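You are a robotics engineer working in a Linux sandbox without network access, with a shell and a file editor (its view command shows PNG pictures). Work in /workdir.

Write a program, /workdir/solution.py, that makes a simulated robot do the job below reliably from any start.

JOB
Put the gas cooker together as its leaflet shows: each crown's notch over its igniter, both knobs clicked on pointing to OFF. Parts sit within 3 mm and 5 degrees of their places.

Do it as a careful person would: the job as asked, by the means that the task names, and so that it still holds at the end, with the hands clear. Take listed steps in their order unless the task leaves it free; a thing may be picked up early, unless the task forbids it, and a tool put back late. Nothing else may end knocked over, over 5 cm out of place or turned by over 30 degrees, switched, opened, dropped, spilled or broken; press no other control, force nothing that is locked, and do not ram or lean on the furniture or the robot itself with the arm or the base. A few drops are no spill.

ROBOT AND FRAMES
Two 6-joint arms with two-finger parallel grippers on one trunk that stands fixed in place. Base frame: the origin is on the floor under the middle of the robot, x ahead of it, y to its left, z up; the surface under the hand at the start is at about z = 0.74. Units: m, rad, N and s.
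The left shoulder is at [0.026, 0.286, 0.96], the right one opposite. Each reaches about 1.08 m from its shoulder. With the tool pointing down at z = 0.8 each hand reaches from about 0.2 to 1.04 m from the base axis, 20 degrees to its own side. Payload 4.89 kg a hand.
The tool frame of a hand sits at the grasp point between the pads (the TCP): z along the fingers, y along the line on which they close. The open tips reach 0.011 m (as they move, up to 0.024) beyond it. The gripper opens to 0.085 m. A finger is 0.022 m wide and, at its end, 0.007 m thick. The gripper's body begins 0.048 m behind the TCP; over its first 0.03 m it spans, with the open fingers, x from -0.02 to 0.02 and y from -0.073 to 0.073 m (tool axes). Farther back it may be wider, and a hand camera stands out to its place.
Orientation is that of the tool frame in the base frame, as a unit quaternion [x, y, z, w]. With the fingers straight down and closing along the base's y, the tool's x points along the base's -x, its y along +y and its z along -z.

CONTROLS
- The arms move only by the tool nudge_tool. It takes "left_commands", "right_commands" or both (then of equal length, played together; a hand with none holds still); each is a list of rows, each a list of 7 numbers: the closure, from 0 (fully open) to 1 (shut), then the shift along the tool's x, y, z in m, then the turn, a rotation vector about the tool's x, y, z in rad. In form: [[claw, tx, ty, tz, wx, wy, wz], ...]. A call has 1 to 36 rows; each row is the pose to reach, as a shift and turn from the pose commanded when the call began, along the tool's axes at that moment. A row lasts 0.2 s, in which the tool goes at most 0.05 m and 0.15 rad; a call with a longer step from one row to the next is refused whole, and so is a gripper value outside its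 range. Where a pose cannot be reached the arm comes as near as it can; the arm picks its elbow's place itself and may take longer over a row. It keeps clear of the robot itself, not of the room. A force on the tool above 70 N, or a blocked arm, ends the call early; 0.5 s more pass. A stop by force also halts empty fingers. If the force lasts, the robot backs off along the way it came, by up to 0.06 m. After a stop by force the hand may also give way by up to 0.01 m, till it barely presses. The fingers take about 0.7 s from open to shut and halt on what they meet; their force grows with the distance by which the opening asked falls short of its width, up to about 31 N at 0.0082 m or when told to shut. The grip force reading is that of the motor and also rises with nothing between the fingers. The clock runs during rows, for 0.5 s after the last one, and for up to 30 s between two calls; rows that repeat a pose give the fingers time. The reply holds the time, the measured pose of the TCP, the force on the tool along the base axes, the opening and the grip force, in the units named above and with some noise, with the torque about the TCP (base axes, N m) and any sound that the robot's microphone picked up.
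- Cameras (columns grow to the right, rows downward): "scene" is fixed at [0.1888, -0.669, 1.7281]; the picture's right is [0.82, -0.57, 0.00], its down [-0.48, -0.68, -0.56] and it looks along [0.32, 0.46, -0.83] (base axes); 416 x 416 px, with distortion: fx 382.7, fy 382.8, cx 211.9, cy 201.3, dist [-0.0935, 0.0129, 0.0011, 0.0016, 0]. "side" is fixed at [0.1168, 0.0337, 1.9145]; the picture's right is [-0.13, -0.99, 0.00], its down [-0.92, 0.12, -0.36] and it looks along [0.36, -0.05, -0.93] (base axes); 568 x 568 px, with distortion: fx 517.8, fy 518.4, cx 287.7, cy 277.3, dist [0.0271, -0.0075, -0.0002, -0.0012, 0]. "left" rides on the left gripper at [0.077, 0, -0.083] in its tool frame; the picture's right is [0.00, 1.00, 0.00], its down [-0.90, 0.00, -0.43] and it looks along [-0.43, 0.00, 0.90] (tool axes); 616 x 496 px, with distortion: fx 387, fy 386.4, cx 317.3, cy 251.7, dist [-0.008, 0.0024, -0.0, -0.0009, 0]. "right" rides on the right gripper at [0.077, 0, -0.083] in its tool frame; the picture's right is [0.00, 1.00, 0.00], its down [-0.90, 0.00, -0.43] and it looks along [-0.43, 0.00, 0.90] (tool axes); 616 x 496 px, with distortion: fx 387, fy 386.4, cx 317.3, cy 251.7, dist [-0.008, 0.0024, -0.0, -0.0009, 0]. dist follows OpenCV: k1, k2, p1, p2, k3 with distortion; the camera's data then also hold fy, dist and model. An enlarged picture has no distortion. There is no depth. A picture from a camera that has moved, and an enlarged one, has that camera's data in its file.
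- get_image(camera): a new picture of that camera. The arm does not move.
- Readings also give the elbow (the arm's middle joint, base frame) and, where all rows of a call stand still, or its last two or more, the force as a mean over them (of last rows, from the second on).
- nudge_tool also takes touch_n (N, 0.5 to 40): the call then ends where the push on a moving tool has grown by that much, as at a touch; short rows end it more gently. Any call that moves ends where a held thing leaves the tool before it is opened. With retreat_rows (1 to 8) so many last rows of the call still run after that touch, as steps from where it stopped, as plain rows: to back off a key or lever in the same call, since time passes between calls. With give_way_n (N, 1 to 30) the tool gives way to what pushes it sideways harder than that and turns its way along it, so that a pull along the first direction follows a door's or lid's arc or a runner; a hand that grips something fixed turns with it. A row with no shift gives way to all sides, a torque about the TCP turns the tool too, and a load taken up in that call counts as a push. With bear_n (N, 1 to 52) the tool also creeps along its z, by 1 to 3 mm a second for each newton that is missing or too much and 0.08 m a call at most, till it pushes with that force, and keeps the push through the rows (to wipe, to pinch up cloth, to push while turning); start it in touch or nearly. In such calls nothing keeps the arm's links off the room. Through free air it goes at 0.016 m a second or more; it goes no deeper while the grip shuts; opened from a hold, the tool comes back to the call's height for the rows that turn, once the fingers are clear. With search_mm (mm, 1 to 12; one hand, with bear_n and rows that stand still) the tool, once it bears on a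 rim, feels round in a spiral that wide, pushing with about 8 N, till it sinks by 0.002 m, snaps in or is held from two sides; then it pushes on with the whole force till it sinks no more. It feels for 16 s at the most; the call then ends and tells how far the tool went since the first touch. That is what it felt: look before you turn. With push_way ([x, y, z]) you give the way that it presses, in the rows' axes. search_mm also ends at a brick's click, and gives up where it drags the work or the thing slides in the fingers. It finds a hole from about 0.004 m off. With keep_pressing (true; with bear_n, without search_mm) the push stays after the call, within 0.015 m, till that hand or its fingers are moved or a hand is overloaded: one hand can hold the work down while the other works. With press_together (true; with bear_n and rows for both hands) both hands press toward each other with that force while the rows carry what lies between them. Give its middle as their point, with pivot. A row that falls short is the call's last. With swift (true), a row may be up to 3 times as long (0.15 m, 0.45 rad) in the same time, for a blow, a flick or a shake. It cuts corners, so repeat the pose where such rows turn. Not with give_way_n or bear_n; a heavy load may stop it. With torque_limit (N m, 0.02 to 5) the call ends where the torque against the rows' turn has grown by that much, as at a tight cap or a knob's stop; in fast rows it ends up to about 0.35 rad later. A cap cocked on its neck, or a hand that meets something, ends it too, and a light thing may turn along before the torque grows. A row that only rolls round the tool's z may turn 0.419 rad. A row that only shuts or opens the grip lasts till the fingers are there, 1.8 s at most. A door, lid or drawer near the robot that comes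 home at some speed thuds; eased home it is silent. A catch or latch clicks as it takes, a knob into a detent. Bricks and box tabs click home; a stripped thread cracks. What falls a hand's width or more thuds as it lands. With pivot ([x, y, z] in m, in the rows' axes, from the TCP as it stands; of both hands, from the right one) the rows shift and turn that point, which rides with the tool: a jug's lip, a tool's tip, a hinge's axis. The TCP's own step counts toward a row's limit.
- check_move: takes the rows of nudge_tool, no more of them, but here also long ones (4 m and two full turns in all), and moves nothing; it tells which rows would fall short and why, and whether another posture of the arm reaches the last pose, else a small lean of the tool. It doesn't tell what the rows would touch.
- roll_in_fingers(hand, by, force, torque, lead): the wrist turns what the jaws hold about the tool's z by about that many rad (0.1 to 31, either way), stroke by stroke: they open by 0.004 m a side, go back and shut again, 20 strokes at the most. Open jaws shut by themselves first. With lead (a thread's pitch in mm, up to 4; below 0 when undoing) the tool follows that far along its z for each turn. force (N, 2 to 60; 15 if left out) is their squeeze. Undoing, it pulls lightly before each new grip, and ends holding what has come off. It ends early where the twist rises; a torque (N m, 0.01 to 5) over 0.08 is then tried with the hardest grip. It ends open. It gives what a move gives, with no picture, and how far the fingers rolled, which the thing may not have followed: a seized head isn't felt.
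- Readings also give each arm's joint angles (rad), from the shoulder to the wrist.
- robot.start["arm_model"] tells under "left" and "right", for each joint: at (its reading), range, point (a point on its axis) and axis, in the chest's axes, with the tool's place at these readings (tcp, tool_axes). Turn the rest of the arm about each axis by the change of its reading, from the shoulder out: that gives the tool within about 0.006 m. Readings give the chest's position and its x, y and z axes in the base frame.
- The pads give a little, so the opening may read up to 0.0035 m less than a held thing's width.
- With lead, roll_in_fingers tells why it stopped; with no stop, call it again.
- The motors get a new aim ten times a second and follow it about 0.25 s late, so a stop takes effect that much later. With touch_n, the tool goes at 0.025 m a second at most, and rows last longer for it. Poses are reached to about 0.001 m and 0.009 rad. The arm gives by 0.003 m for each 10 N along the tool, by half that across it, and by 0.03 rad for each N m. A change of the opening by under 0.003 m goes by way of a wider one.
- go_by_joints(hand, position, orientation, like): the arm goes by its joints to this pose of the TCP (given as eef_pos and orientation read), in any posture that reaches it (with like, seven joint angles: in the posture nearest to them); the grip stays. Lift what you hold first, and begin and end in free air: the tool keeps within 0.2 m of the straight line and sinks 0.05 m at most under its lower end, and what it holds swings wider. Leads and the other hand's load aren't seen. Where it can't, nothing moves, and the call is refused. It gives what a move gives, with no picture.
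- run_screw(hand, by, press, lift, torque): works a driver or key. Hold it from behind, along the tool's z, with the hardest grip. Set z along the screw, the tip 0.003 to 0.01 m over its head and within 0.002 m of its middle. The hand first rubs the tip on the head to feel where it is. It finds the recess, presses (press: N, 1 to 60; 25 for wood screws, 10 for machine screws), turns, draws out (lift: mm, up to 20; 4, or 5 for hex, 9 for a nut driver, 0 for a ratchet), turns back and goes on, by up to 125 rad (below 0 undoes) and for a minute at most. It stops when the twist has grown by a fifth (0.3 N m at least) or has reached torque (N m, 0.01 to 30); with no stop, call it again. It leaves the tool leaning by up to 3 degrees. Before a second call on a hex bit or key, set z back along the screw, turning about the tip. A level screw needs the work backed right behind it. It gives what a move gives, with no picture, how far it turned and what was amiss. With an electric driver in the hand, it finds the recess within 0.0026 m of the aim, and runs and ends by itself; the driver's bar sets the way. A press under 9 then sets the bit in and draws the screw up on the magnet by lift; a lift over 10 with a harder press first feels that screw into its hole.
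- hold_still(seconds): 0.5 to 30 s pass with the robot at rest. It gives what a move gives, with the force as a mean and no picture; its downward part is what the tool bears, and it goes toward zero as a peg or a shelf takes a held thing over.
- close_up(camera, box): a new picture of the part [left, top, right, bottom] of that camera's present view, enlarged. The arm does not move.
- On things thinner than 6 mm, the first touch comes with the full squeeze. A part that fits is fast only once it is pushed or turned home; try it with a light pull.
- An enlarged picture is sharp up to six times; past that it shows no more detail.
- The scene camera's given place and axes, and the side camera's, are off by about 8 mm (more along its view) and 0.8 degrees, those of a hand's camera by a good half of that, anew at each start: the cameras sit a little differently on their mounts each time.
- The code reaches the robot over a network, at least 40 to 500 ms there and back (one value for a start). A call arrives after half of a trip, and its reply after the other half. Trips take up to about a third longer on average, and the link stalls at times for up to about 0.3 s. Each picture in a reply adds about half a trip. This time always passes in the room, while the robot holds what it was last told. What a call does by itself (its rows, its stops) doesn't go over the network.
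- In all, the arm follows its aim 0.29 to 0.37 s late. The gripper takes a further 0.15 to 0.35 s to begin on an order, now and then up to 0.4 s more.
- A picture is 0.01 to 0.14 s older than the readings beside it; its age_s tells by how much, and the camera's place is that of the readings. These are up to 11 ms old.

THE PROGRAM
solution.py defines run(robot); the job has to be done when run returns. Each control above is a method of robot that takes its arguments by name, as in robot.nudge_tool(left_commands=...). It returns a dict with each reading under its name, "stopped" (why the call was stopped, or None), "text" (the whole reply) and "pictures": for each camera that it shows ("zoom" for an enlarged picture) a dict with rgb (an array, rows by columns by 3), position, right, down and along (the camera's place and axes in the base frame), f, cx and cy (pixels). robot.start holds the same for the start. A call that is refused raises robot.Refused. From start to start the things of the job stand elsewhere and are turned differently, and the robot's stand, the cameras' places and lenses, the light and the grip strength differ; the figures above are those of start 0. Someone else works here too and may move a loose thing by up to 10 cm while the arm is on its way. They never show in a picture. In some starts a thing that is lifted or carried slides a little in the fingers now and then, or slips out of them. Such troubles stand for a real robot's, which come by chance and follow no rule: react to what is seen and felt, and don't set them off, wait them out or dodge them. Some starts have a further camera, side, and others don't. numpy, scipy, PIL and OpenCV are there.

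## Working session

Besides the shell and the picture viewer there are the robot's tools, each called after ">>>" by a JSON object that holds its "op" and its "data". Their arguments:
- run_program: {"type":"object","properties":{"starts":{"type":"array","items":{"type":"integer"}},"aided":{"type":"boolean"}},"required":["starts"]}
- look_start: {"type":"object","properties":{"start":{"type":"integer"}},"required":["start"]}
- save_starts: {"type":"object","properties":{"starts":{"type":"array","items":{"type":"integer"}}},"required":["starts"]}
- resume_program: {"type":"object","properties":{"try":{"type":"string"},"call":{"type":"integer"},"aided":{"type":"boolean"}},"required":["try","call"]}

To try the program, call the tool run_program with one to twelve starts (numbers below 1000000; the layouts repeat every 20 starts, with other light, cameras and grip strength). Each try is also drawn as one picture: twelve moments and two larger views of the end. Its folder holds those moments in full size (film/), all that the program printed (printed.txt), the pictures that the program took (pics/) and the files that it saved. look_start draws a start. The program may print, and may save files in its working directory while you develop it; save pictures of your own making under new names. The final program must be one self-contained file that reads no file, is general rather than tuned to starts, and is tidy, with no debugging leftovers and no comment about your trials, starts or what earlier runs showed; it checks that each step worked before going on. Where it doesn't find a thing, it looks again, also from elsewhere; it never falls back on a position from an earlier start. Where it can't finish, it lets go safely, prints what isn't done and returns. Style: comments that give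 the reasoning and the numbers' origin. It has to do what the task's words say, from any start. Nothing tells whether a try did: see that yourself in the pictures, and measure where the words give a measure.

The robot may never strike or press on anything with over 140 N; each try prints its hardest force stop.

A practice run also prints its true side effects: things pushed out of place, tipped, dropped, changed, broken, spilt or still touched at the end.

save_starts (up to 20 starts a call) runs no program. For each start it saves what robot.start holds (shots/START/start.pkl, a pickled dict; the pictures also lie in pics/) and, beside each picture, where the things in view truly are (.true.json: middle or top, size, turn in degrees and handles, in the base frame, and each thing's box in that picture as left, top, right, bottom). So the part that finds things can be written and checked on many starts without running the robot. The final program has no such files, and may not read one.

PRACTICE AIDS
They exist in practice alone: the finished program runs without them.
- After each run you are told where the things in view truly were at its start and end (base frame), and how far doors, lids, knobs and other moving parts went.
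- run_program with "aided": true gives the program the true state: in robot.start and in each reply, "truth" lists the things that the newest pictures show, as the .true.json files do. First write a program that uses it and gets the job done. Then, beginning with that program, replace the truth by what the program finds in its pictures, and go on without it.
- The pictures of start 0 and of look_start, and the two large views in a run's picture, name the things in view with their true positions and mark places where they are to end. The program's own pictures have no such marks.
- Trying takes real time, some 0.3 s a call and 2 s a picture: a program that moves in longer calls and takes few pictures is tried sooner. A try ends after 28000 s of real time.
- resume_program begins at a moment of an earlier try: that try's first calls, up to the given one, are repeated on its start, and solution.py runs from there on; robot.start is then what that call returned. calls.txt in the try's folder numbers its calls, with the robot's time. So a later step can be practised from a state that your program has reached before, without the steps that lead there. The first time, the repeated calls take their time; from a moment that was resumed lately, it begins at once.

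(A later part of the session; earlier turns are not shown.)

```bash
cd /workdir && cat src/e_hand.py src/f_plan.py
```

```text
# ---------------------------------------------------------------------------
# Moving a hand
# ---------------------------------------------------------------------------

class Trouble(Exception):
    """A step did not go as meant; the part is looked for and tried again."""


class Dropped(Trouble):
    """The part has left the fingers."""


class Hand:
    """One arm with its gripper and camera. The newest readings are shared by both hands."""

    def __init__(self, robot, readings, name):
        self.robot, self.readings, self.name = robot, readings, name
        self.side = 1 if name == 'left' else -1
        self.closure = 0.0
        self.mount = np.eye(4)
        self.cooker = None      # the cooker's pose as this hand measures it
        self.load = None        # (shape, pose in the tool frame) of what it holds
        self.heard = ''         # the sounds during its moves
        # The arm is of the common six-joint type with three parallel joints; its lengths come from the model.
        model = robot.start['arm_model'][name]
        point = np.array(model['point']) + robot.start['chest position']
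        across = np.array(model['axis'][1])

        def in_plane(vector):
            return norm(vector - across * (vector @ across))

        self.base = point[0]
        self.offset = (point[6] - point[0]) @ across
        self.span = in_plane(point[3] - point[1]) + in_plane(point[4] - point[3])
        self.knuckle = abs((point[6] - point[4]) @ model['axis'][5])
        self.flange = abs(np.subtract(model['tcp'], model['point'][5]) @ model['axis'][6])
        self.roll_limit = model['range'][6][1]

    def reading(self, key):
        return self.readings[f'{self.name}_{key}']

    @property
    def pose(self):
        return frame(Rotation.from_quat(self.reading('orientation')).as_matrix(), self.reading('eef_pos'))

    @property
    def opening(self):
        return max(self.reading('gripper_width'), 0.0)

    @property
    def clicked(self):
        """A knob snaps as it takes and pops as it comes off."""
        return self.heard.rfind('snap') > self.heard.rfind('pop')

    def posture(self, tool):
        """For a tool pose: the arm's bearing, the last joint's angle, the share of the arm's
        full stretch that it takes, and the middles of the three wrist joints."""
        wrist = tool[:3, 3] - self.flange * tool[:3, 2]
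        out = wrist - self.base
        bearing = np.arctan2(out[1], out[0]) - np.arcsin(np.clip(self.offset / norm(out[:2]), -1, 1))
        across = heading(bearing + np.pi / 2)
        ahead = np.cross(tool[:3, 2], across)
        ahead /= norm(ahead) + 1e-9
        roll = np.arctan2(ahead @ tool[:3, 1], -ahead @ tool[:3, 0])
        second = wrist - self.knuckle * ahead
        first = second - self.offset * across
        return bearing, -roll, norm(first - self.base) / self.span, np.array([wrist, second, first])

    def split(self, tool):
        """A tool's orientation as a lean from straight down and a turn about the vertical. The turn
        is counted the way the last joint has to go, so that a path never runs into that joint's stop."""
        lean = swing(-Z, tool[:3, 2])
        twist = yaw_of(turn(-lean) @ tool @ inverse(DOWN))
        bearing, roll = self.posture(tool)[:2]
        return lean, bearing + roll + wrap(twist - bearing - roll)

    def between(self, start, end, shares):
        """Tool poses on the way from one to another; what is held goes in a straight line."""
        pivot = apply(self.load[1], self.load[0].middle) if self.load else np.zeros(3)
        first, last = ([*apply(tool, pivot), *np.hstack(self.split(tool))] for tool in (start, end))
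        steps = [np.add(first, share * np.subtract(last, first)) for share in shares]
        return [shift(step[:3]) @ turn(step[3:6]) @ turn(Z * step[6]) @ DOWN @ shift(-pivot) for step in steps]

    def play(self, poses, **options):
        """Send one call of rows, one for each pose. Gives why it stopped, or None."""
        back = inverse(self.pose)
        rows = [[float(value) for value in (self.closure, *(back @ pose)[:3, 3], *rotation_vector((back @ pose)[:3, :3]))]
                for pose in poses]
        try:
            reply = self.robot.nudge_tool(**{self.name + '_commands': rows}, **options)
        except self.robot.Refused as refusal:
            raise Trouble(f'a move was refused ({refusal})') from None
        self.readings.update(reply)
        self.heard += str(reply.get('heard', ''))
        stopped = reply['stopped']
        if self.load and ('left the tool' in (stopped or '') or self.opening < 1.5 * MM):
            self.load = None
            raise Dropped('it slipped out of the fingers')
        return stopped

    def move(self, *targets, step=0.04, **options):
        """Go through tool poses in rows of at most step (m). Gives why it stopped, or None."""
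        poses = []
        for start, end in zip((self.pose,) + targets, targets):
            fine = self.between(start, end, np.linspace(0, 1, 9))
            legs = [inverse(a) @ b for a, b in zip(fine, fine[1:])]
            # A row may turn 0.15 rad; gentler rows turn less as well.
            rows = 8 * max(max(norm(leg[:3, 3]) / step, norm(rotation_vector(leg[:3, :3])) / min(0.13, 5 * step)) for leg in legs)
            poses += self.between(start, end, np.linspace(0, 1, int(rows) + 2)[1:])
        # Two rows at rest let the arm settle, so that the reading also holds for a picture.
        poses += poses[-1:] * 2
        while poses:
            # A call takes 36 rows, and a rotation vector is only unique below half a turn.
            turns = [norm(rotation_vector(self.pose[:3, :3].T @ pose[:3, :3])) for pose in poses[:36]]
            count = next((k for k, angle in enumerate(turns) if angle > 2.9), len(turns))
            stopped = self.play(poses[:count], **options)
            poses = poses[count:]
            if stopped:
                return stopped
            if poses and norm(poses[0][:3, 3] - self.pose[:3, 3]) > 0.049:
                return 'it fell short'
        return None

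    def open_to(self, opening):
        """Set the fingers while standing still; 0 grips with full force."""
        self.closure = float(np.clip(1 - opening / FULL_OPENING, 0, 1))
        self.play([self.pose] * 3)

    def look(self):
        """A picture, placed by the pose reading: that is truer than the place the picture comes with."""
        picture = self.robot.get_image(camera=self.name)['pictures'][self.name]
        return View(picture, self.pose, self.mount, self.opening)


# ---------------------------------------------------------------------------
# Choosing grips and paths
# ---------------------------------------------------------------------------

BOARD = 8 * MM


class Terrain:
    """How high things stand over each spot of the table."""

    CELL, CORNER = 2 * MM, np.array([0.0, -1.0])

    def __init__(self, table, hulls):
        self.table = table
        heights = np.full((1000, 650), table, np.float32)
        for hull in sorted(hulls, key=lambda hull: hull[:, 2].max()):
            outline = cv2.convexHull(np.round((hull[:, :2] - self.CORNER) / self.CELL).astype(np.int32))
            cv2.fillConvexPoly(heights, outline, float(max(hull[:, 2].max(), table)))
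        self.tight = cv2.dilate(heights, np.ones((3, 3), np.uint8))
        # With 10 mm to spare all round, and as if there were a board everywhere.
        self.roomy = np.maximum(cv2.dilate(heights, cv2.getStructuringElement(cv2.MORPH_ELLIPSE, (11, 11))), table + BOARD)

    def depth(self, points, heights):
        """How far the deepest point is under a height map; below zero it is clear by that much."""
        at = np.clip(np.round((points[:, :2] - self.CORNER) / self.CELL).astype(int), 0, np.array(heights.shape[::-1]) - 1)
        return float((heights[at[:, 1], at[:, 0]] - points[:, 2]).max())


class Grip:
    """A way to hold a part: the tool's pose in the part's frame, the width it closes on,
    the opening to approach and let go with, and how much worse than the best way it is."""

    def __init__(self, tip, axes, width, spare, penalty=0.0):
        self.width, self.opening, self.penalty = width * MM, min((width + spare) * MM, FULL_OPENING), penalty
        self.tool = shift(np.asarray(tip) * MM) @ axes @ shift(-Z * finger_reach(self.width))


def grips_for(shape):
    """All the grips that suit a part. The finger tips' places are given in mm."""
    width = shape.width / MM
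    spins = [turn(Z * angle) for angle in np.arange(0, 360, 10) * DEG]
    if shape.kind == 'pan':
        # Wider than the gripper opens, so its 3.5 mm wall is pinched, with the fingers at the wall's slant.
        return [Grip(apply(spin, (width / 2 - 6.6, 0, 6)), spin @ turn(Y * 21 * DEG) @ roll @ DOWN, 3.5, 9.5)
                for spin in spins for roll in (spins[9], spins[27])]
    if shape.kind == 'crown':
        # The tips stay above the ring's lower edge, and the fingers leave the notch in sight.
        return [Grip((0, 0, 12.5), spin @ DOWN, width, 16, abs(spin[1, 0]) + 0.3 * (spin[0, 0] < 0)) for spin in spins]
    if shape.kind == 'cap':
        return [Grip((0, 0, 7.3), spin @ DOWN, width, 16) for spin in spins]
    if shape.kind == 'grid':
        # By a pan support, as near the middle as the cap allows; best with the camera over the middle.
        return [Grip(apply(spin, (45, 0, 41)), spin @ roll @ DOWN, 5.5, 18, penalty)
                for spin in spins[::9] for roll, penalty in ((spins[0], 0), (spins[18], 3))]
    # The ridge lines a knob up between the pads; round the base will do where the ridge is out of reach.
    return ([Grip((0, 0, 17.5), spin @ DOWN, 10, 16) for spin in spins[::18]]
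            + [Grip((0, 0, 7), spin @ DOWN, width, 14, 4) for spin in spins])


def look_alikes(shape, pose):
    """The poses in which a part is fitted equally well."""
    return [pose @ turn(Z * angle) for angle in np.arange(0, 2 * np.pi - 0.01, shape.period or 15 * DEG)]


def awkwardness(hand, tool, points, terrain):
    """The cost of a tool pose: under 1 if it is easy, over 20 if the hand would hit something or cannot get there."""
    _, roll, stretch, joints = hand.posture(tool)
    points = apply(tool, points)
    cost = 0.1 * roll ** 2 + 100 * max(abs(roll) - hand.roll_limit + 0.5, 0) ** 2
    # Folded to under 0.18 of its stretch, the arm meets its own shoulder.
    cost += 4000 * max(0.26 - stretch, stretch - 0.9, 0) ** 2
    cost += 20 * np.clip(terrain.depth(points, terrain.tight) / (4 * MM), 0, 5)
    cost += 2 * np.clip(terrain.depth(points, terrain.roomy) / (10 * MM) + 0.5, 0, 1)
    # The table ends about 0.65 m to each side of the cooker, where a wall may stand, and the leaflet
    # leans back from about 0.21 m behind its middle. The wrist's housings are 0.06 m in radius.
    middle = apply(hand.cooker, BODY.mean(axis=1).tolist() + [0])
    cost += 400 * max(np.abs(joints[:, 1] - middle[1]).max() + 0.06 - 0.60, 0)
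    behind = points[:, 0] - middle[0] - 0.20 - 0.7 * (points[:, 2] - terrain.table)
    return cost + 200 * max(behind[np.abs(points[:, 1] - middle[1]) < 0.26].max(initial=0), 0)


def best_placing(hand, shape, held, goal, points, terrain):
    """The least awkward of a goal's look-alikes for a part held so: (cost, pose of the part)."""
    return min(((awkwardness(hand, pose @ inverse(held), points, terrain), pose) for pose in look_alikes(shape, goal)),
               key=lambda option: option[0])


def choose_grip(hand, shape, pose, goal, terrain):
    """The grip that is least awkward both where the part lies and where it goes: (cost, grip)."""
    options = []
    for grip in grips_for(shape):
        points = hand_points(grip.opening)
        cost = awkwardness(hand, pose @ grip.tool, points, terrain) + grip.penalty
        # The tips come lower as they shut.
        cost += 20 * np.clip(terrain.table + MM - apply(pose @ grip.tool, hand_points(grip.width))[:, 2].min(), 0, 1) / (4 * MM)
        if shape.period:
            cost += best_placing(hand, shape, inverse(grip.tool), goal, points, terrain)[0]
        options.append((cost, grip))
    return min(options, key=lambda option: option[0])


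def route(hand, target, terrain):
    """Tool poses that lead to a target in an arch over whatever stands on the way."""
    points = hand_points(max(hand.opening, (1 - hand.closure) * FULL_OPENING))
    spare = 20 * MM
    if hand.load:
        shape, held = hand.load
        points, spare = np.vstack([points, apply(held, np.vstack([shape.corners, shape.on]))]), 12 * MM
    shares = np.linspace(0, 1, 60)
    path = hand.between(hand.pose, target, shares)
    lifts = np.array([max(terrain.depth(apply(pose, points), terrain.roomy) + spare, 0) for pose in path])
    # The arch is the taut string over the lifts that are needed.
    arch = [0]
    while arch[-1] < len(path) - 1:
        k = arch[-1]
        slopes = (lifts[k + 1:] - lifts[k]) / (shares[k + 1:] - shares[k])
        arch.append(len(path) - 1 - slopes[::-1].argmax())
    return *(shift(Z * lifts[k]) @ path[k] for k in arch if lifts[k] > 0), target


def camera_pose(eye, pitch, yaw=0.0):
    """The tool pose that puts the camera at a point, looking pitch ahead of straight down."""
    axes = turn(Z * yaw) @ turn(Y * (CAMERA_LEAN - pitch)) @ DOWN
    return shift(eye) @ axes @ shift(-CAMERA_ON_TOOL[:3, 3])
```

```bash
cd /workdir && cat src/g_job.py
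```

```text
# ---------------------------------------------------------------------------
# The job
# ---------------------------------------------------------------------------

def leaflet_steps():
    """The leaflet's steps in their order: (name, shape, place on the cooker).

    A pan lies on the plate. A crown's ring (10 mm over its foot) lies on the 22 mm burner, with its
    notch toward the knobs, where the igniter stands. A cap's disc (8 mm over its foot) lies on the
    crown. A grid's legs stand on the plate inside the sockets. A knob sits on its spindle's collar.
    """
    steps = []
    for shapes, offset, yaw in ((PANS, (0, 0, 0), 0), (CROWNS, (0, 0, 12), np.pi), (CAPS, (0, 0, 29), 0),
                                (GRID, (0, 0, 0.7), 0), (KNOB, SPINDLE_OFFSET / MM + (0, 0, 2), 0)):
        for size, at in BURNER_AT.items():
            shape = shapes[size] if isinstance(shapes, dict) else shapes
            name = shape.name if isinstance(shapes, dict) else f'{shape.name} of the {size} burner'
            steps.append((name, shape, shift(at + np.multiply(offset, MM)) @ turn(Z * yaw)))
    return steps


def misfit(shape, pose, goal):
    """How far a part is from its place: sideways and upward (m), tilted and turned (rad)."""
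    error = inverse(goal) @ pose
    middle = apply(error, shape.middle) - shape.middle
    return np.array([norm(middle[:2]), middle[2], tilt_of(error), wrap(yaw_of(error), shape.period) if shape.period else 0])


# The job allows 3 mm and 5 degrees; the rest is kept for the error of measuring.
TOLERANCE = np.array([2.2 * MM, 2.0 * MM, 3.5 * DEG, 3.5 * DEG])
# How far over its seat a part first meets the cooker: a pan meets the burner, a crown the igniter,
# a cap the crown, a grid the sockets and a knob the spindle.
ENTRY = {'pan': 22 * MM, 'crown': 12 * MM, 'cap': 8 * MM, 'grid': 7 * MM, 'knob': 15 * MM}


class Job:
    def __init__(self, robot):
        self.robot = robot
        self.readings = dict(robot.start)
        self.hands = [Hand(robot, self.readings, name) for name in ('left', 'right')]
        self.cooker = None
        self.loose = {shape: [] for _, shape, _ in leaflet_steps()}     # shape: [(belief, pose)]
        self.fitted = []                                                # [(shape, place on the cooker)]
        self.surveys = 0

    # ----- getting about -----

    def terrain(self):
        if self.cooker is None:
            # Nothing of the job stands higher than this, the leaflet aside.
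            return Terrain(TABLE + 0.12, [])
        things = [(shape, pose) for shape, found in self.loose.items() for sure, pose in found if sure > 0.5]
        things += [(shape, self.cooker @ place) for shape, place in self.fitted]
        hulls = [apply(self.cooker, hull) for hull in cooker_hulls()]
        return Terrain(self.cooker[2, 3] - PLATE_HEIGHT, hulls + [apply(pose, hull) for shape, pose in things for hull in shape.hulls])

    def middle(self):
        """The middle of the work: the cooker's, or straight ahead while that is not known."""
        if self.cooker is None:
            return np.array([0.57, 0, TABLE + PLATE_HEIGHT])
        return apply(self.cooker, [*BODY.mean(axis=1), 0])

    def hand_for(self, point):
        return self.hands[int(point[1] < self.middle()[1])]

    def park(self, hand):
        rest = shift([0.36, self.middle()[1] + 0.37 * hand.side, TABLE + 0.31]) @ DOWN
        if norm(hand.pose[:3, 3] - rest[:3, 3]) > 0.02:
            hand.move(*route(hand, rest, self.terrain()), step=0.048)

    def travel(self, hand, target):
        """Take a hand to a pose through free air, with the other hand out of the way."""
        self.park(self.hands[hand is self.hands[0]])
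        stopped = hand.move(*route(hand, target, self.terrain()), step=0.03 if hand.load else 0.048)
        if stopped:
            raise Trouble(f'the {hand.name} hand was stopped on its way: {stopped}')

    def view_from(self, hand, eye, pitch, yaw=0.0):
        self.travel(hand, camera_pose(eye, pitch, yaw))
        return hand.look()

    def view_of(self, hand, point, back, inward=0.0, height=0.24):
        """A picture of a point from above, from the robot's side and never from far out, where a wall may be."""
        eye = point + [-back, -hand.side * inward, height]
        eye[0] = np.clip(eye[0], 0.22, self.middle()[0] + 0.2)
        eye[1] = np.clip(eye[1], self.middle()[1] - 0.4, self.middle()[1] + 0.4)
        # Aimed a little beyond the point, which then shows above the fingers.
        return self.view_from(hand, eye, np.arctan2(point[0] - eye[0], height) + 8 * DEG)

    # ----- finding the cooker and the parts -----

    def find_cooker(self):
        """Find the cooker, and measure it and each camera's mount. Gives the pictures taken."""
        views = {hand: [] for hand in self.hands}
        for rows in ((0.42, 0.58), (0.33, 0.5), (0.46, 0.66)):
            for hand in self.hands:
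                views[hand] += [self.view_from(hand, (x, 0.12 * hand.side, TABLE + 0.40), 12 * DEG) for x in rows]
            score, guess = sweep(COOKER, sum(views.values(), []), TABLE + PLATE_HEIGHT, 1)[0]
            if score < 0.4:
                continue
            self.cooker = guess
            if all(self.measure_cooker(hand, guess, views[hand]) for hand in self.hands[::-1]):
                self.cooker = face_cooker(self.hands[1].cooker, sum(views.values(), []))
                for hand in self.hands:
                    if hand.cooker[:3, 0] @ self.cooker[:3, 0] < 0:
                        hand.cooker = hand.cooker @ turn(Z * np.pi)
                return sum(views.values(), [])
            self.cooker = None
        raise Trouble('the cooker was not found')

    def measure_cooker(self, hand, guess, views):
        """Only turning the camera tells its mount's error from the cooker's place, so look from three sides."""
        for yaw, slant in ((0, 35), (75, 15), (-75, 15)):
            eye = guess[:3, 3] + 0.29 * (Z * np.cos(slant * DEG) - heading(yaw * DEG) * np.sin(slant * DEG))
            views.append(self.view_from(hand, eye, (slant + 6) * DEG, yaw * DEG))
        hand.mount, hand.cooker, miss = calibrate(guess, views)
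        return miss is not None and miss < 0.6

    def survey(self, shapes, views=()):
        """Look over the whole table for these parts; each survey looks from other places than the last."""
        middle, views = self.middle(), list(views)
        spots = ([(-0.15, 0.37), (0.04, 0.37), (0.04, 0.08)], [(-0.22, 0.1), (-0.22, 0.4), (-0.05, 0.28), (0.1, 0.4), (0.1, 0.12)],
                 [(-0.1, 0.05), (-0.28, 0.25), (-0.08, 0.42), (0.12, 0.28), (0.12, 0.0)])[self.surveys % 3]
        self.surveys += 1
        for hand in self.hands:
            views += [self.view_from(hand, (max(middle[0] + x, 0.25), middle[1] + y * hand.side, middle[2] + 0.32), 10 * DEG)
                      for x, y in spots]
        for shape in shapes:
            self.loose[shape] = self.unfitted(shape, candidates(shape, views, self.cooker))

    def unfitted(self, shape, found):
        """Those candidates that are worth a look and are not a part that is already fitted."""
        places = [apply(self.cooker @ place, shape.middle) for other, place in self.fitted if other.kind == shape.kind]
        return [(sure, pose) for sure, pose in found
                if sure > 0.3 and all(norm(apply(pose, shape.middle) - place) > shape.width / 4 for place in places)]

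    def inspect(self, shape, point):
        """Look closely for a part near a point. Gives the hand, the part's pose and the pictures, or None."""
        hand = self.hand_for(point)
        for _ in range(3):
            views = [self.view_of(hand, point, 0.02)]
            found = self.unfitted(shape, candidates(shape, views, hand.cooker, point, 0.17))
            if not found:
                return None
            pose = found[0][1]
            seen = apply(pose, shape.middle)
            views.append(self.view_of(hand, seen, 0.1, 0.06, 0.21))
            pose = examine(shape, frame(None, seen - shape.middle) @ turn(Z * yaw_of(pose)), views)[1]
            if belief(shape, pose, views, hand.cooker) > 0.55 and self.unfitted(shape, [(1, pose)]):
                return hand, pose, views
            if found[0][0] < 0.5 and norm(seen - point) < 0.03:
                return None
            point = seen
        return None

    def find(self, shape, goal):
        """Go through the likely places of a part, nearest first; when none is left, survey again."""
        for _ in range(4):
            while self.loose[shape]:
                self.loose[shape].sort(key=lambda option: -min(option[0], 0.55) - (option[0] == 1) + 0.1 * norm(option[1][:3, 3] - goal[:3, 3]))
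                point = apply(self.loose[shape][0][1], shape.middle)
                found = self.inspect(shape, point)
                self.loose[shape].pop(0)
                if found:
                    self.loose[shape] = [option for option in self.loose[shape]
                                         if norm(option[1][:3, 3] - found[1][:3, 3]) > shape.width / 2]
                    return found
            self.survey([shape])
        return None

    def expect(self, shape, pose):
        """Note that a part lies about here, to be looked at first."""
        self.loose[shape].insert(0, (1.0, pose))

    # ----- handling -----

    def pick(self, hand, shape, pose, views, goal):
        """Grip a part and lift it clear."""
        self.last = pose
        cost, grip = choose_grip(hand, shape, pose, goal, self.terrain())
        note('grip', shape.name, hand.name, cost, pose)
        hand.closure = 1 - grip.opening / FULL_OPENING
        self.expect(shape, pose)
        try:
            self.travel(hand, pose @ shift(Z * (shape.height + 0.02 - grip.tool[2, 3] + 0.024)) @ grip.tool)
        finally:
            self.loose[shape].pop(0)
        # It may have been moved meanwhile: a last look from just above.
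        view = hand.look()
        match, closer = settle(shape, pose, views + [view], 3, NEAR if tilt_of(pose) > 0.1 * DEG or shape.kind != 'cap' else LEVEL)
        note('closer', shape.name, match, agreement(shape, closer, view), closer)
        if agreement(shape, closer, view)[0] < 0.45:
            raise Trouble('it is no longer where it was seen')
        self.last = pose = closer
        target = pose @ grip.tool
        clear = shape.height + 3 * MM - apply(grip.tool, Z * finger_reach(grip.opening))[2]
        hand.move(target @ shift(-Z * clear), step=0.015)
        hand.move(target, step=0.005, touch_n=6)
        if norm(hand.pose[:3, 3] - target[:3, 3]) > 3 * MM:
            raise Trouble('the fingers did not get down to it')
        hand.open_to(0)
        note('gripped', hand.opening, grip.width, (inverse(target) @ hand.pose)[:3, 3])
        if not max(grip.width - 4 * MM, 1.5 * MM) < hand.opening < grip.width + 4 * MM:
            raise Trouble('the fingers did not close on it as expected')
        # The pads have drawn the part to their middle and turned it to lie along them.
        slip = (inverse(hand.pose) @ target)[:3, 3] * [1, 0, 1]
        hand.load = shape, shift(slip) @ inverse(grip.tool)
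        hand.move(shift(Z * 0.025) @ hand.pose, step=0.015)
        return grip

    def measure_in_hand(self, hand):
        """From one picture, measure how the part sits in the fingers and where the cooker lies under it."""
        shape, held = hand.load
        view = hand.look()
        guess = view.tool @ held
        loose = spread((6, 6, 6), (12, 12, 12))
        match, pose = settle(shape, guess, [view], 3, loose)
        if match < 0.65:
            # It may have slid or swung between the pads.
            pinch = apply(view.tool, Z * (finger_reach(hand.opening) - 5 * MM))
            guesses = [shift(view.tool[:3, :3] @ [x * MM, 0, z * MM]) @ turned(guess, view.tool[:3, 1] * swung * DEG, pinch)
                       for x, z, swung in ((0, 0, 0), (-7, 0, 0), (7, 0, 0), (0, 7, 0), (0, 0, -10), (0, 0, 10), (0, 0, -22), (0, 0, 22))]
            match, pose = max([(match + 0.03, pose)] + [settle(shape, other, [view], 6, loose) for other in guesses],
                              key=lambda trial: trial[0])
        note('in hand', shape.name, match, inverse(view.tool) @ pose, held, view=view, pose=pose, shape=shape)
        if match < 0.4:
            raise Trouble('it cannot be made out in the fingers')
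        hand.load = shape, inverse(view.tool) @ pose
        return view

    def place(self, hand, grip, place):
        """Carry the held part to its place, line it up there and lower it onto its seat."""
        shape = hand.load[0]
        points = hand_points(grip.opening)
        cost, goal = best_placing(hand, shape, hand.load[1], hand.cooker @ place, points, self.terrain())
        entry = ENTRY[shape.kind]
        hover = entry + (20 if shape.kind in ('pan', 'crown') else 12) * MM

        def over(height):
            return shift(Z * height) @ goal @ inverse(hand.load[1])

        self.travel(hand, over(hover))
        for _ in range(3):
            self.measure_in_hand(hand)
            hand.move(over(hover), over(entry + 3 * MM), step=0.01)
            if norm(hand.pose[:2, 3] - over(0)[:2, 3]) > 0.5 * MM:
                hand.move(over(entry + 3 * MM))
            note('entry', (hand.pose[:3, 3] - over(entry + 3 * MM)[:3, 3]))
            hand.heard = ''
            stopped = hand.move(over(-2.5 * MM), step=0.003, touch_n=7)
            short = hand.pose[2, 3] - over(0)[2, 3]
            note('lowered', stopped, short, hand.pose[:3, 3] - over(0)[:3, 3], hand.reading('wrist_force'))
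            if shape.kind == 'knob':
                if not hand.clicked:
                    hand.play([hand.pose] * 10, bear_n=15, search_mm=3)
                    note('search', self.readings['text'][-300:], hand.pose[:3, 3] - over(0)[:3, 3])
                if hand.clicked:
                    return
            elif short < 3.5 * MM:
                return
            hand.move(shift(Z * (hover - short)) @ hand.pose, step=0.01)
        raise Trouble('it would not go down onto its seat')

    def let_go(self, hand, opening):
        """Open the fingers, and draw them back along their length."""
        hand.load = None
        hand.open_to(opening)
        hand.move(hand.pose @ shift(-Z * 0.035), step=0.015)

    def check(self, hand, shape, place):
        """Look whether a part sits in its place. Gives that, and the pose in which it was seen."""
        goal = hand.cooker @ place
        views = []
        for back, inward in ((0.07, 0.0), (-0.02, 0.05)):
            views.append(self.view_of(hand, apply(goal, shape.middle), back, inward, 0.19))
            match, pose = settle(shape, goal, views, 3, NEAR)
            errors = np.abs(misfit(shape, pose, goal))
            note('check', shape.name, match, errors / [MM, MM, DEG, DEG], view=views[-1], pose=pose, shape=shape)
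            if match > 0.55 and (errors < 0.7 * TOLERANCE).all():
                break
        return match > 0.45 and (errors < TOLERANCE).all()

    def fit_part(self, name, shape, place):
        for _ in range(8):
            hand = None
            try:
                found = self.find(shape, self.cooker @ place)
                if found is None:
                    print(f'The {name} was not found.')
                    return False
                hand, pose, views = found
                grip = self.pick(hand, shape, pose, views, hand.cooker @ place)
                self.place(hand, grip, place)
                self.let_go(hand, grip.opening)
                self.last = hand.cooker @ place
                self.fitted.append((shape, place))
                if self.check(hand, shape, place):
                    return True
                self.fitted.pop()
                raise Trouble('it does not sit right')
            except Trouble as trouble:
                print(f'The {name}: {trouble}.')
                if hand is not None:
                    if isinstance(trouble, Dropped):
                        self.last = shift([*hand.pose[:2, 3], self.cooker[2, 3] - 0.03])
                    hand.load = None
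                    hand.open_to(min(hand.opening + 0.012, FULL_OPENING))
                    hand.move(hand.pose @ shift(-Z * 0.035), step=0.015)
                    self.expect(shape, self.last)
            finally:
                if hand is not None:
                    hand.closure = 0.0
        return False

    def run(self):
        steps = leaflet_steps()
        try:
            self.survey(self.loose, self.find_cooker())
            while steps and self.fit_part(*steps[0]):
                steps.pop(0)
        except Trouble as trouble:
            print(f'Stopped: {trouble}.')
        for hand in self.hands:
            self.park(hand)
        print('Not done: ' + ', '.join(name for name, _, _ in steps) + '.' if steps else 'The cooker is put together.')


def run(robot):
    Job(robot).run()
```

```bash
cd /workdir && for f in devtail.py dev_scatter.py tumble_dev.py t11.py cases.py dbg.py lg.sh t10.py; do echo "#### $f"; cat $f; done; ls runs; nproc; free -g
```

```text
#### devtail.py


# ---- development only ----
import pickle as _pk, time as _tm
np.set_printoptions(precision=1, suppress=True, linewidth=200)
_LOG = open('log.txt', 'w')
_print = print
def print(*a, **k):
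    _print(*a, **k)
    if 'file' not in k:
        _print(*a, file=_LOG, flush=True)
_D = {'n': 0, 'truth': None, 'job': None}
_NAMES = {'large drip pan': 'large drip pan', 'small drip pan': 'small drip pan', 'large crown': 'large burner crown', 'small crown': 'small burner crown',
          'large cap': 'large cooker ring cap', 'small cap': 'small cooker ring cap', 'grid': 'square cooker grid', 'knob': 'gas knob'}


def _fmt(a):
    if isinstance(a, np.ndarray) and a.shape == (4, 4):
        return '<%s tilt %.1f yaw %.1f>' % (a[:3, 3] * 1000, tilt_of(a) / DEG, yaw_of(a) / DEG)
    if isinstance(a, np.ndarray) and a.shape == (3,) and np.abs(a).max() < 1.2:
        return str(a * 1000)
    if isinstance(a, (float, np.floating)):
        return '%.4g' % a
    if isinstance(a, tuple):
        return '(' + ' '.join(map(_fmt, a)) + ')'
    if isinstance(a, str) and 'as much as' in a:
        return 'TOUCH'
    return str(a)


def note(*a, view=None, pose=None, shape=None):
    extra = ''
    if view is not None and getattr(view, 'truth', None):
        ts = [t for t in view.truth if t['name'] == _NAMES[shape.name]]
        if ts:
            m = apply(pose, shape.middle)
            t = min(ts, key=lambda t: norm(t['centre'] - m))
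            extra = ' | vs truth %s tilt %.1f/%s yaw %.1f' % ((m - t['centre']) * 1000, tilt_of(pose) / DEG, t['tilt'],
                                                          wrap(yaw_of(pose) - (t['yaw'] + 90 * (shape.kind == 'knob')) * DEG, shape.period) / DEG if shape.period else 0)
    print('  [%d p%d]' % (_D.get('calls', 0), _D['n'] - 1), *map(_fmt, a), extra, flush=True, file=_LOG)


_look = Hand.look
def _dev_look(self):
    rep = self.robot.get_image(camera=self.name)
    _D['calls'] = _D.get('calls', 0) + 1
    p = rep['pictures'][self.name]
    v = View(p, self.pose, self.mount, self.opening)
    v.truth = rep.get('truth')
    _pk.dump({**{k: x for k, x in p.items() if k != 'rgb'}, 'png': cv2.imencode('.png', p['rgb'])[1], 'tool': self.pose, 'mount': self.mount, 'w': self.opening,
              'hand': self.name, 'cooker': self.cooker, 'truth': v.truth, 'load': self.load and (self.load[0].name, self.load[1])}, open('v%03d.pkl' % _D['n'], 'wb'))
    _D['n'] += 1
    return v
Hand.look = _dev_look
_play = Hand.play
def _dev_play(self, poses, **options):
    _D['calls'] = _D.get('calls', 0) + 1
    try:
        return _play(self, poses, **options)
    finally:
        r = self.readings
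        other = {k: r.pop(k) for k in list(r) if not k.startswith(('left', 'right', 'chest')) and k not in ('pictures', 'truth', 'text', 't', 'stopped', 'arm_model')}
        other = {k: v for k, v in other.items() if not k.startswith(('stopped in', 'hardest', 'stops so', 'row '))}
        if other or (r['stopped'] and 'as much as' not in r['stopped']):
            note('call', self.name, r['stopped'], other, self.pose, self.reading('wrist_force'))
Hand.play = _dev_play
_fc = Job.find_cooker
def _dev_fc(self):
    out = _fc(self)
    for h in self.hands:
        note('cooker', h.name, h.cooker, h.mount[:3, 3])
    return out
Job.find_cooker = _dev_fc
_sv = Job.survey
def _dev_sv(self, shapes, views=()):
    _sv(self, shapes, views)
    note('survey', '; '.join(s.name + ' ' + ' '.join('%.2f@%d,%d' % (b, *(p[:2, 3] * 1000)) for b, p in self.loose[s]) for s in shapes))
Job.survey = _dev_sv
#### dev_scatter.py


# ---- dataset: let parts fall in odd ways and picture them ----
def _scatter(self):
    rng = np.random.default_rng(int(self.robot.start['left_eef_pos'][0] * 1e4))
    self.survey(self.loose, self.find_cooker())
    missing = set()
    for k, (name, shape, place) in enumerate(leaflet_steps()):
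        size = k % 2
        drop = rng.random() < (0.45 if shape.kind in ('pan', 'crown') else 0.7) or shape.kind == 'knob' or (shape.kind == 'cap' and size in missing)
        try:
            if not self.loose[shape]:
                continue
            self.survey = lambda *a: None
            found = self.find(shape, self.cooker @ place)
            if not found:
                missing.add(size) if shape.kind == 'crown' else None
                continue
            hand, pose, views = found
            grip = self.pick(hand, shape, pose, views, hand.cooker @ place)
            if not drop:
                self.place(hand, grip, place)
                self.let_go(hand, grip.opening)
                self.fitted.append((shape, place))
                hand.closure = 0.0
                continue
            if shape.kind == 'crown':
                missing.add(size)
            goal = (hand.cooker @ place)[:3, 3]
            mode = rng.choice(['path', 'flip'], p=[0.45, 0.55] if shape.width < 0.07 else [0.8, 0.2])
            share = rng.uniform(0.3, 0.95) if mode == 'path' else rng.uniform(0.0, 0.3)
            at = pose[:3, 3] + share * (goal - pose[:3, 3]) + [*rng.normal(0, 0.012, 2), 0]
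            at[0] = np.clip(at[0], self.middle()[0] - 0.08, self.middle()[0] + 0.1)
            terrain = self.terrain()
            tool = hand.pose
            if mode == 'flip':
                # fingers sideways, a little upward
                tool = turn(Z * hand.side * -60 * DEG) @ turn(-Y * rng.uniform(100, 125) * DEG) @ turn(Z * np.pi) @ DOWN
                tool = turn(X * -hand.side * rng.uniform(75, 80) * DEG) @ DOWN if rng.random() < 0 else tool
            part = tool @ hand.load[1]
            part[:3, 3] += at - apply(part, shape.middle)
            tool = part @ inverse(hand.load[1])
            pts = np.vstack([apply(part, shape.corners), apply(tool, hand_points(0.085))])
            if mode == 'flip':
                pts = np.vstack([pts, hand.posture(tool)[3] - 0.08 * Z])
            tool = shift(Z * (terrain.depth(pts, terrain.roomy) + rng.uniform(0.012, 0.03))) @ tool
            if mode == 'flip':
                up = shift([*at[:2], 1.12]) @ frame(hand.pose[:3, :3])
                self.travel(hand, up)
                hand.move(shift(Z * (1.15 - tool[2, 3])) @ tool)
                hand.move(tool)
            else:
                self.travel(hand, tool)
            note('DROP', shape.name, mode, hand.pose, hand.pose @ hand.load[1])
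            hand.load = None
            hand.open_to(0.085)
            hand.move(shift(Z * max(1.15 - hand.pose[2, 3], 0)) @ hand.pose)
            hand.move(shift([*at[:2], 1.12]) @ DOWN)
            at[2] = self.cooker[2, 3] - 0.03
            v = self.view_of(hand, at, 0.02, 0, 0.33)
            ts = [t for t in v.truth or [] if t['name'] == _NAMES[shape.name]]
            if not ts:
                note('GONE', shape.name)
                continue
            t = min(ts, key=lambda t: norm(t['centre'] - at))
            c = np.array(t['centre'])
            first = _D['n'] - 1
            if c[2] > 0.7:
                h = self.hand_for(c)
                aim = c + [*rng.normal(0, 0.02, 2), 0]
                for back, inward, height in ((0.02, 0, 0.24), (0.1, 0.06, 0.21), (0.07, -0.08, 0.22)):
                    self.view_of(h, aim, back, inward, height)
                _pk.dump(dict(name=shape.name, truth=t, first=first, cooker=h.cooker, fitted=[(s.name, p) for s, p in self.fitted],
                              loose={s.name: f for s, f in self.loose.items()}), open('case%03d.pkl' % first, 'wb'))
                self.extra = getattr(self, 'extra', []) + [c + block((-1, 1), (-1, 1), (-1, 1)) * [shape.width / MM / 2, shape.width / MM / 2, (t['foot_top_z'][1] - c[2]) / MM]]
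            note('CASE', first, shape.name, c, t['tilt'])
        except Trouble as trouble:
            print(name, trouble)
            if shape.kind == 'crown':
                missing.add(size)
            for h in self.hands:
                h.load = None
                h.open_to(min(h.opening + 0.02, 0.085))
                h.move(h.pose @ shift(-Z * 0.035))
                h.closure = 0.0
Job.run = _scatter
def _terrain(self):
    if self.cooker is None:
        return Terrain(TABLE + 0.12, [])
    things = [(shape, pose) for shape, found in self.loose.items() for sure, pose in found if sure > 0.5]
    things += [(shape, self.cooker @ place) for shape, place in self.fitted]
    hulls = [apply(self.cooker, hull) for hull in cooker_hulls()] + getattr(self, 'extra', [])
    return Terrain(self.cooker[2, 3] - PLATE_HEIGHT, hulls + [apply(pose, hull) for shape, pose in things for hull in shape.hulls])
Job.terrain = _terrain
#### tumble_dev.py
from cases import *
def skeleton_fit(shape, axes, middles, views, fields):
    points, tangents = (np.vstack([m[k] for m in shape.skeleton]).astype(np.float32) for k in (0, 1))
    sides = np.concatenate([np.full(len(m[0]), m[2]) for m in shape.skeleton])
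    total = weight = 0
    for view, field in zip(views, fields):
        local_axes = (view.pose[:3, :3].T @ axes).astype(np.float32)
        origin = view.local(middles).astype(np.float32)
        at = local_axes @ (points - shape.middle).astype(np.float32).T + origin[..., None]
        along = local_axes @ tangents.T
        flat = at[:, :2] / np.maximum(at[:, 2:], 0.02)
        dx, dy = (along[:, :2] - flat * along[:, 2:]).transpose(1, 0, 2)
        px, py = (flat[:, k] * np.float32(view.focal[k]) + np.float32(view.centre[k]) for k in (0, 1))
        found = cv2.remap(field, px, py, cv2.INTER_NEAREST)
        match = np.clip((found[..., 0] * (dy * dy - dx * dx) - found[..., 1] * 2 * dx * dy) / (dx * dx + dy * dy + 1e-12), 0, 1)
        eye = -np.einsum('nij,ni->nj', local_axes, origin) + shape.middle
        shows = (sides == 0) | ((sides * (eye[:, 2:] - points[:, 2]) > 0) != (eye[:, :2] @ points[:, :2].T > (points[:, :2] ** 2).sum(axis=1)))
        total, weight = total + (match * shows).sum(axis=1), weight + shows.sum(axis=1)
    return total / np.maximum(weight, 1)

def tumble(shape, views, point, terrain, within=0.05, count=30000, keep=120, rounds=(1,1,.7,.7,.5,.5,.35,.35)):
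    rng = np.random.default_rng(0)
    scale = np.mean([view.scale(point) for view in views])
    coarse = np.clip(shape.width / 20, 4*MM, 7*MM)
    tilts = np.where(rng.random(count) < 0.6, rng.uniform(0, 45 * DEG, count), np.arccos(rng.uniform(-1, 1, count)))
    tilts = np.where(rng.random(count) < 0.2, np.pi - tilts, tilts)
    axes = Rotation.from_euler('zxz', np.column_stack([rng.uniform(0, 7, count), tilts, rng.uniform(0, 2*np.pi, count)])).as_matrix()
    middles = point + rng.normal(0, within / 2, (count, 3))
    feet = np.vstack([m[0] for m in shape.skeleton]) - shape.middle
    spots = np.einsum('nij,pj->npi', axes, feet) + middles[:, None]
    at = np.clip(np.round((spots[..., :2] - terrain.CORNER) / terrain.CELL).astype(int), 0, np.array(terrain.tight.shape[::-1]) - 1)
    middles[:, 2] += (terrain.tight[at[..., 1], at[..., 0]] - spots[..., 2]).max(axis=1) + rng.uniform(-10*MM, 20*MM, count)
    fields = {}
    for share in rounds:
        blur = coarse * share
        if share not in fields: fields = {share: [view.edge_field(shape.feature, blur * scale) for view in views]}
        if len(axes) == count:
            best = np.argsort(-skeleton_fit(shape, axes, middles, views, fields[share]))[:keep]
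            axes, middles = axes[best], middles[best]
        size = np.linspace(0, 1, 24)[:, None, None] * blur
        axes = Rotation.from_rotvec((size * rng.normal(0, 2.4 / shape.width, (24, keep, 3))).reshape(-1, 3)).as_matrix() @ np.tile(axes, (24, 1, 1))
        middles = (middles + size * rng.normal(0, (0.8, 0.8, 2), (24, keep, 3))).reshape(-1, 3)
        scores = skeleton_fit(shape, axes, middles, views, fields[share]).reshape(24, keep)
        best = scores.argmax(axis=0) * keep + np.arange(keep)
        axes, middles, scores = axes[best], middles[best], scores.max(axis=0)
    out=[]
    for k in np.argsort(-scores):
        if all(norm(middles[k]-middles[j])>0.01 or abs(axes[k][:,2]@axes[j][:,2])<np.cos(15*DEG) for j in out): out.append(k)
    return [(scores[k], frame(axes[k], middles[k]) @ shift(-shape.middle)) for k in out[:5]]
def terr(c):
    ck=c['cooker']; hulls=[apply(ck,h) for h in cooker_hulls()]+[apply(ck@p,h) for n,p in c['fitted'] for h in SHAPES[n].hulls]
    return Terrain(ck[2,3]-PLATE_HEIGHT,hulls)
if __name__=='__main__':
  rng=np.random.default_rng(1); ims=[]
  for k,c in enumerate(cases()):
    s=c['shape']; vs=cviews(c); t0=time.time()
    pt=c['c']+[*rng.normal(0,0.012 if s.width<.07 else .025,2),0]
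    res=tumble(s,vs,pt,terr(c),0.03 if s.width<.07 else .06); t1=time.time()
    fits=[]
    for sc,p in res:
        for fl in (p, turned(p,p[:3,0]*np.pi,apply(p,s.middle if s.kind in('pan','grid') else Z*np.mean([m[0][0,2] for m in s.skeleton])))):
            for sp in ((0,45,90,135) if s.kind=='knob' else (0,)):
                fits.append(settle(s,fl@turn(Z*sp*DEG),vs,4))
    m,p=max(fits,key=lambda f:f[0]); e=(apply(p,s.middle)-c['c'])*1000
    print(k,s.name,c['truth']['tilt'],'| top %.2f err %.0f tilt %.0f'%(res[0][0],norm(apply(res[0][1],s.middle)-c['c'])*1000,tilt_of(res[0][1])/DEG),'| fit %.2f err %.1f tilt %.0f'%(m,norm(e),tilt_of(p)/DEG),'t %.1f %.1f'%(t1-t0,time.time()-t1), 'BAD' if norm(e)>3.5 or abs(tilt_of(p)/DEG-c['truth']['tilt'])>7 else '')
    ims.append(label(draw(vs[1],[(s,p)],gain=1.6,crop=(c['c'],max(s.width*.75,.035),200)),f"{k} {c['truth']['tilt']} {m:.2f}"))
  sheet(ims,7,200)
#### t11.py
from cases import *
def flipped(shape,pose):
    z=np.mean([m[0][0,2] for m in shape.skeleton]); return pose@turned(np.eye(4),X*np.pi,Z*z)
def shade(shape,pose,views):
    radius,length=shape.spigot; out=[]
    for view in views:
        def light(r,z): return np.log(8+view.colours(apply(pose,circle(r*MM,z*MM,36))).mean(axis=-1))
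        dark=np.min([light(radius+.3,z) for z in (.4*length,.7*length)]+[light(radius+1,length)],axis=0)
        d=np.minimum(light(radius-2,0),light(radius+4.5,length))-dark
        out.append(np.mean(np.clip(d,0,.4)))
    return np.round(out,3)
for k,c in enumerate(cases()):
    s=c['shape']
    if not s.spigot or c['truth']['tilt']==90: continue
    vs=cviews(c); g=shift(c['c'])@(turn(X*np.pi) if c['truth']['tilt']>90 else np.eye(4))@shift(-s.middle)
    m,p=examine(s,g,vs)
    if p[2,2]>0: p=flipped(s,p)
    print(k,s.name,c['truth']['tilt'],'%.2f'%m,shade(s,p,vs))
# upright ones from the whole tries
import re
for run in sorted(glob.glob('runs/013_*')):
    out=[]
    for l in open(run+'/log.txt'):
        g=re.match(r'\s*\[\d+ p(\d+)\] grip (\w+ (?:cap|crown)) \w+ \S+ <\[(.*?)\] tilt 0.0',l)
        if g:
            s=SHAPES[g[2]]; vs=[RV(run[5:],int(g[1])-k) for k in (0,1)]; p=shift(np.array(g[3].split(),float)/1000)
            out.append(g[2][0]+g[2][7]+str(shade(s,flipped(s,p),vs)))
    print(run,*out)
#### cases.py
from dbg import *
def cases(pat='014_*'):
    out=[]
    for f in sorted(glob.glob(f'/workdir/runs/{pat}/case*.pkl')):
        c=pickle.load(open(f,'rb')); c['run']=f.split('/')[-2]; c['shape']=SHAPES[c['name']]; c['c']=np.array(c['truth']['centre']); out.append(c)
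    return out
def cviews(c): return [RV(c['run'],c['first']+k) for k in (1,2,3)]
def sheet(ims,cols,size,f='v/p1.png'):
    ims=[cv2.resize(i,(size,size)) for i in ims]
    while len(ims)%cols: ims.append(ims[0]*0)
    cv2.imwrite(f,np.vstack([np.hstack(ims[i:i+cols]) for i in range(0,len(ims),cols)]))
def label(im,t): cv2.putText(im,t,(4,16),0,.5,(0,0,255),1,cv2.LINE_AA); return im
#### dbg.py
import glob,pickle,numpy as np,cv2,time,sys
from mont import mont
from data import load
import os
_src=''.join(open(f).read() for f in sorted(glob.glob('/workdir/src/*.py')))
open('/workdir/built.py','w').write(_src)
from built import *
np.set_printoptions(precision=4,suppress=True,linewidth=170)
CAMT=frame(np.array([[0,1,0],[-.9026,0,-.4305],[-.4305,0,.9026]]).T,[0.077,0,-0.083]); CAMT[:3,:3]=Rotation.from_matrix(CAMT[:3,:3]).as_matrix()
def old_view(p,mount,w):
    ax=np.column_stack([p[k] for k in('right','down','along')])
    return View(p,frame(Rotation.from_matrix(ax).as_matrix(),p['position'])@inverse(CAMERA_ON_TOOL),mount,w)
def mnt(he): return shift(he[:3])@turn(he[3:])
def draw(view,items,zoom=1,crop=None,gain=1.0,mask=False):
    im=np.clip(255*(view.rgb/255)**(1/gain),0,255).astype(np.uint8)[:,:,::-1].copy()
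    if mask: im[view.hidden>0]=im[view.hidden>0]//2+np.uint8([60,0,60])
    o=np.zeros(2)
    if crop is not None:
        c=view.project(crop[0]); h=int(crop[1]*view.scale(crop[0])); o=np.round(c-h).astype(int)
        im=cv2.warpAffine(im,np.float32([[1,0,-o[0]],[0,1,-o[1]]]),(2*h,2*h)); zoom=crop[2]/(2*h)
    im=cv2.resize(im,None,fx=zoom,fy=zoom,interpolation=cv2.INTER_CUBIC)
    for shape,pose in items:
        for cue,P,n in contours(shape,pose,view)[0]:
            for q in (view.project(P)-o+.5)*zoom-.5: cv2.circle(im,tuple(np.round(q*4).astype(int)),3,(0,0,255),-1,cv2.LINE_AA,2)
        if shape.kind in('crown','knob'):
            a=(view.project(apply(pose,[[0,0,shape.height],[shape.width/2,0,shape.height]]))-o+.5)*zoom-.5
            cv2.line(im,tuple(a[0].astype(int)),tuple(a[1].astype(int)),(0,255,0),1)
    return im
SHAPES={s.name:s for s in [*PANS.values(),*CROWNS.values(),*CAPS.values(),GRID,KNOB]}
def RV(run,n):
    d=glob.glob(f'/workdir/runs/{run}')[0]; p=load(f'{d}/v{n:03d}.pkl'); v=View(p,p['tool'],p['mount'],p['w']); v.p=p
    if p['load']: v.shape=SHAPES[p['load'][0]]; v.guess=p['tool']@p['load'][1]
    return v
#### lg.sh
#!/bin/bash
# lg.sh run [grep pattern]
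sed -e 's/stopped in row/row/; s/the commanded pose is now the measured one//; s/<\[ */</g; s/  */ /g' runs/$1/log.txt | grep -E "${2:-.}" | cut -c1-${3:-220}
#### t10.py
from dbg import *
run=sys.argv[1]; name=sys.argv[2]; pt=np.array(eval(sys.argv[3])); half=float(sys.argv[4])
ims=[]
for n in eval(sys.argv[5]):
    v=RV(run,n)
    if not v.sees(pt): continue
    ts=[t for t in (v.p['truth'] or []) if name in t['name'] and norm(t['centre']-pt)<0.05]
    print(n,[{k:t[k] for k in t if k not in('box','name')} for t in ts][:1])
    im=draw(v,[],gain=1.6,crop=(pt,half,300)); cv2.putText(im,str(n),(5,20),0,.6,(0,0,255),2); ims.append(cv2.resize(im,(300,300)))
    if len(ims)==12: break
while len(ims)%4: ims.append(ims[0]*0)
cv2.imwrite('v/p1.png',np.vstack([np.hstack(ims[i:i+4]) for i in range(0,len(ims),4)]))
002_start2
003_start0
004_start0
005_start0
006_start0
006_start5
007_start0
007_start11
007_start13
007_start16
007_start17
007_start2
007_start3
007_start6
007_start7
007_start9
008_start0
009_start0
010_start0
011_start0
012_start1
013_start2
013_start3
013_start4
013_start5
013_start7
013_start8
014_start10
014_start12
014_start14
014_start18
014_start6
014_start9
2
               total        used        free      shared  buff/cache   available
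Mem:               3           0           3           0           0           3
Swap:              0           0           0
```

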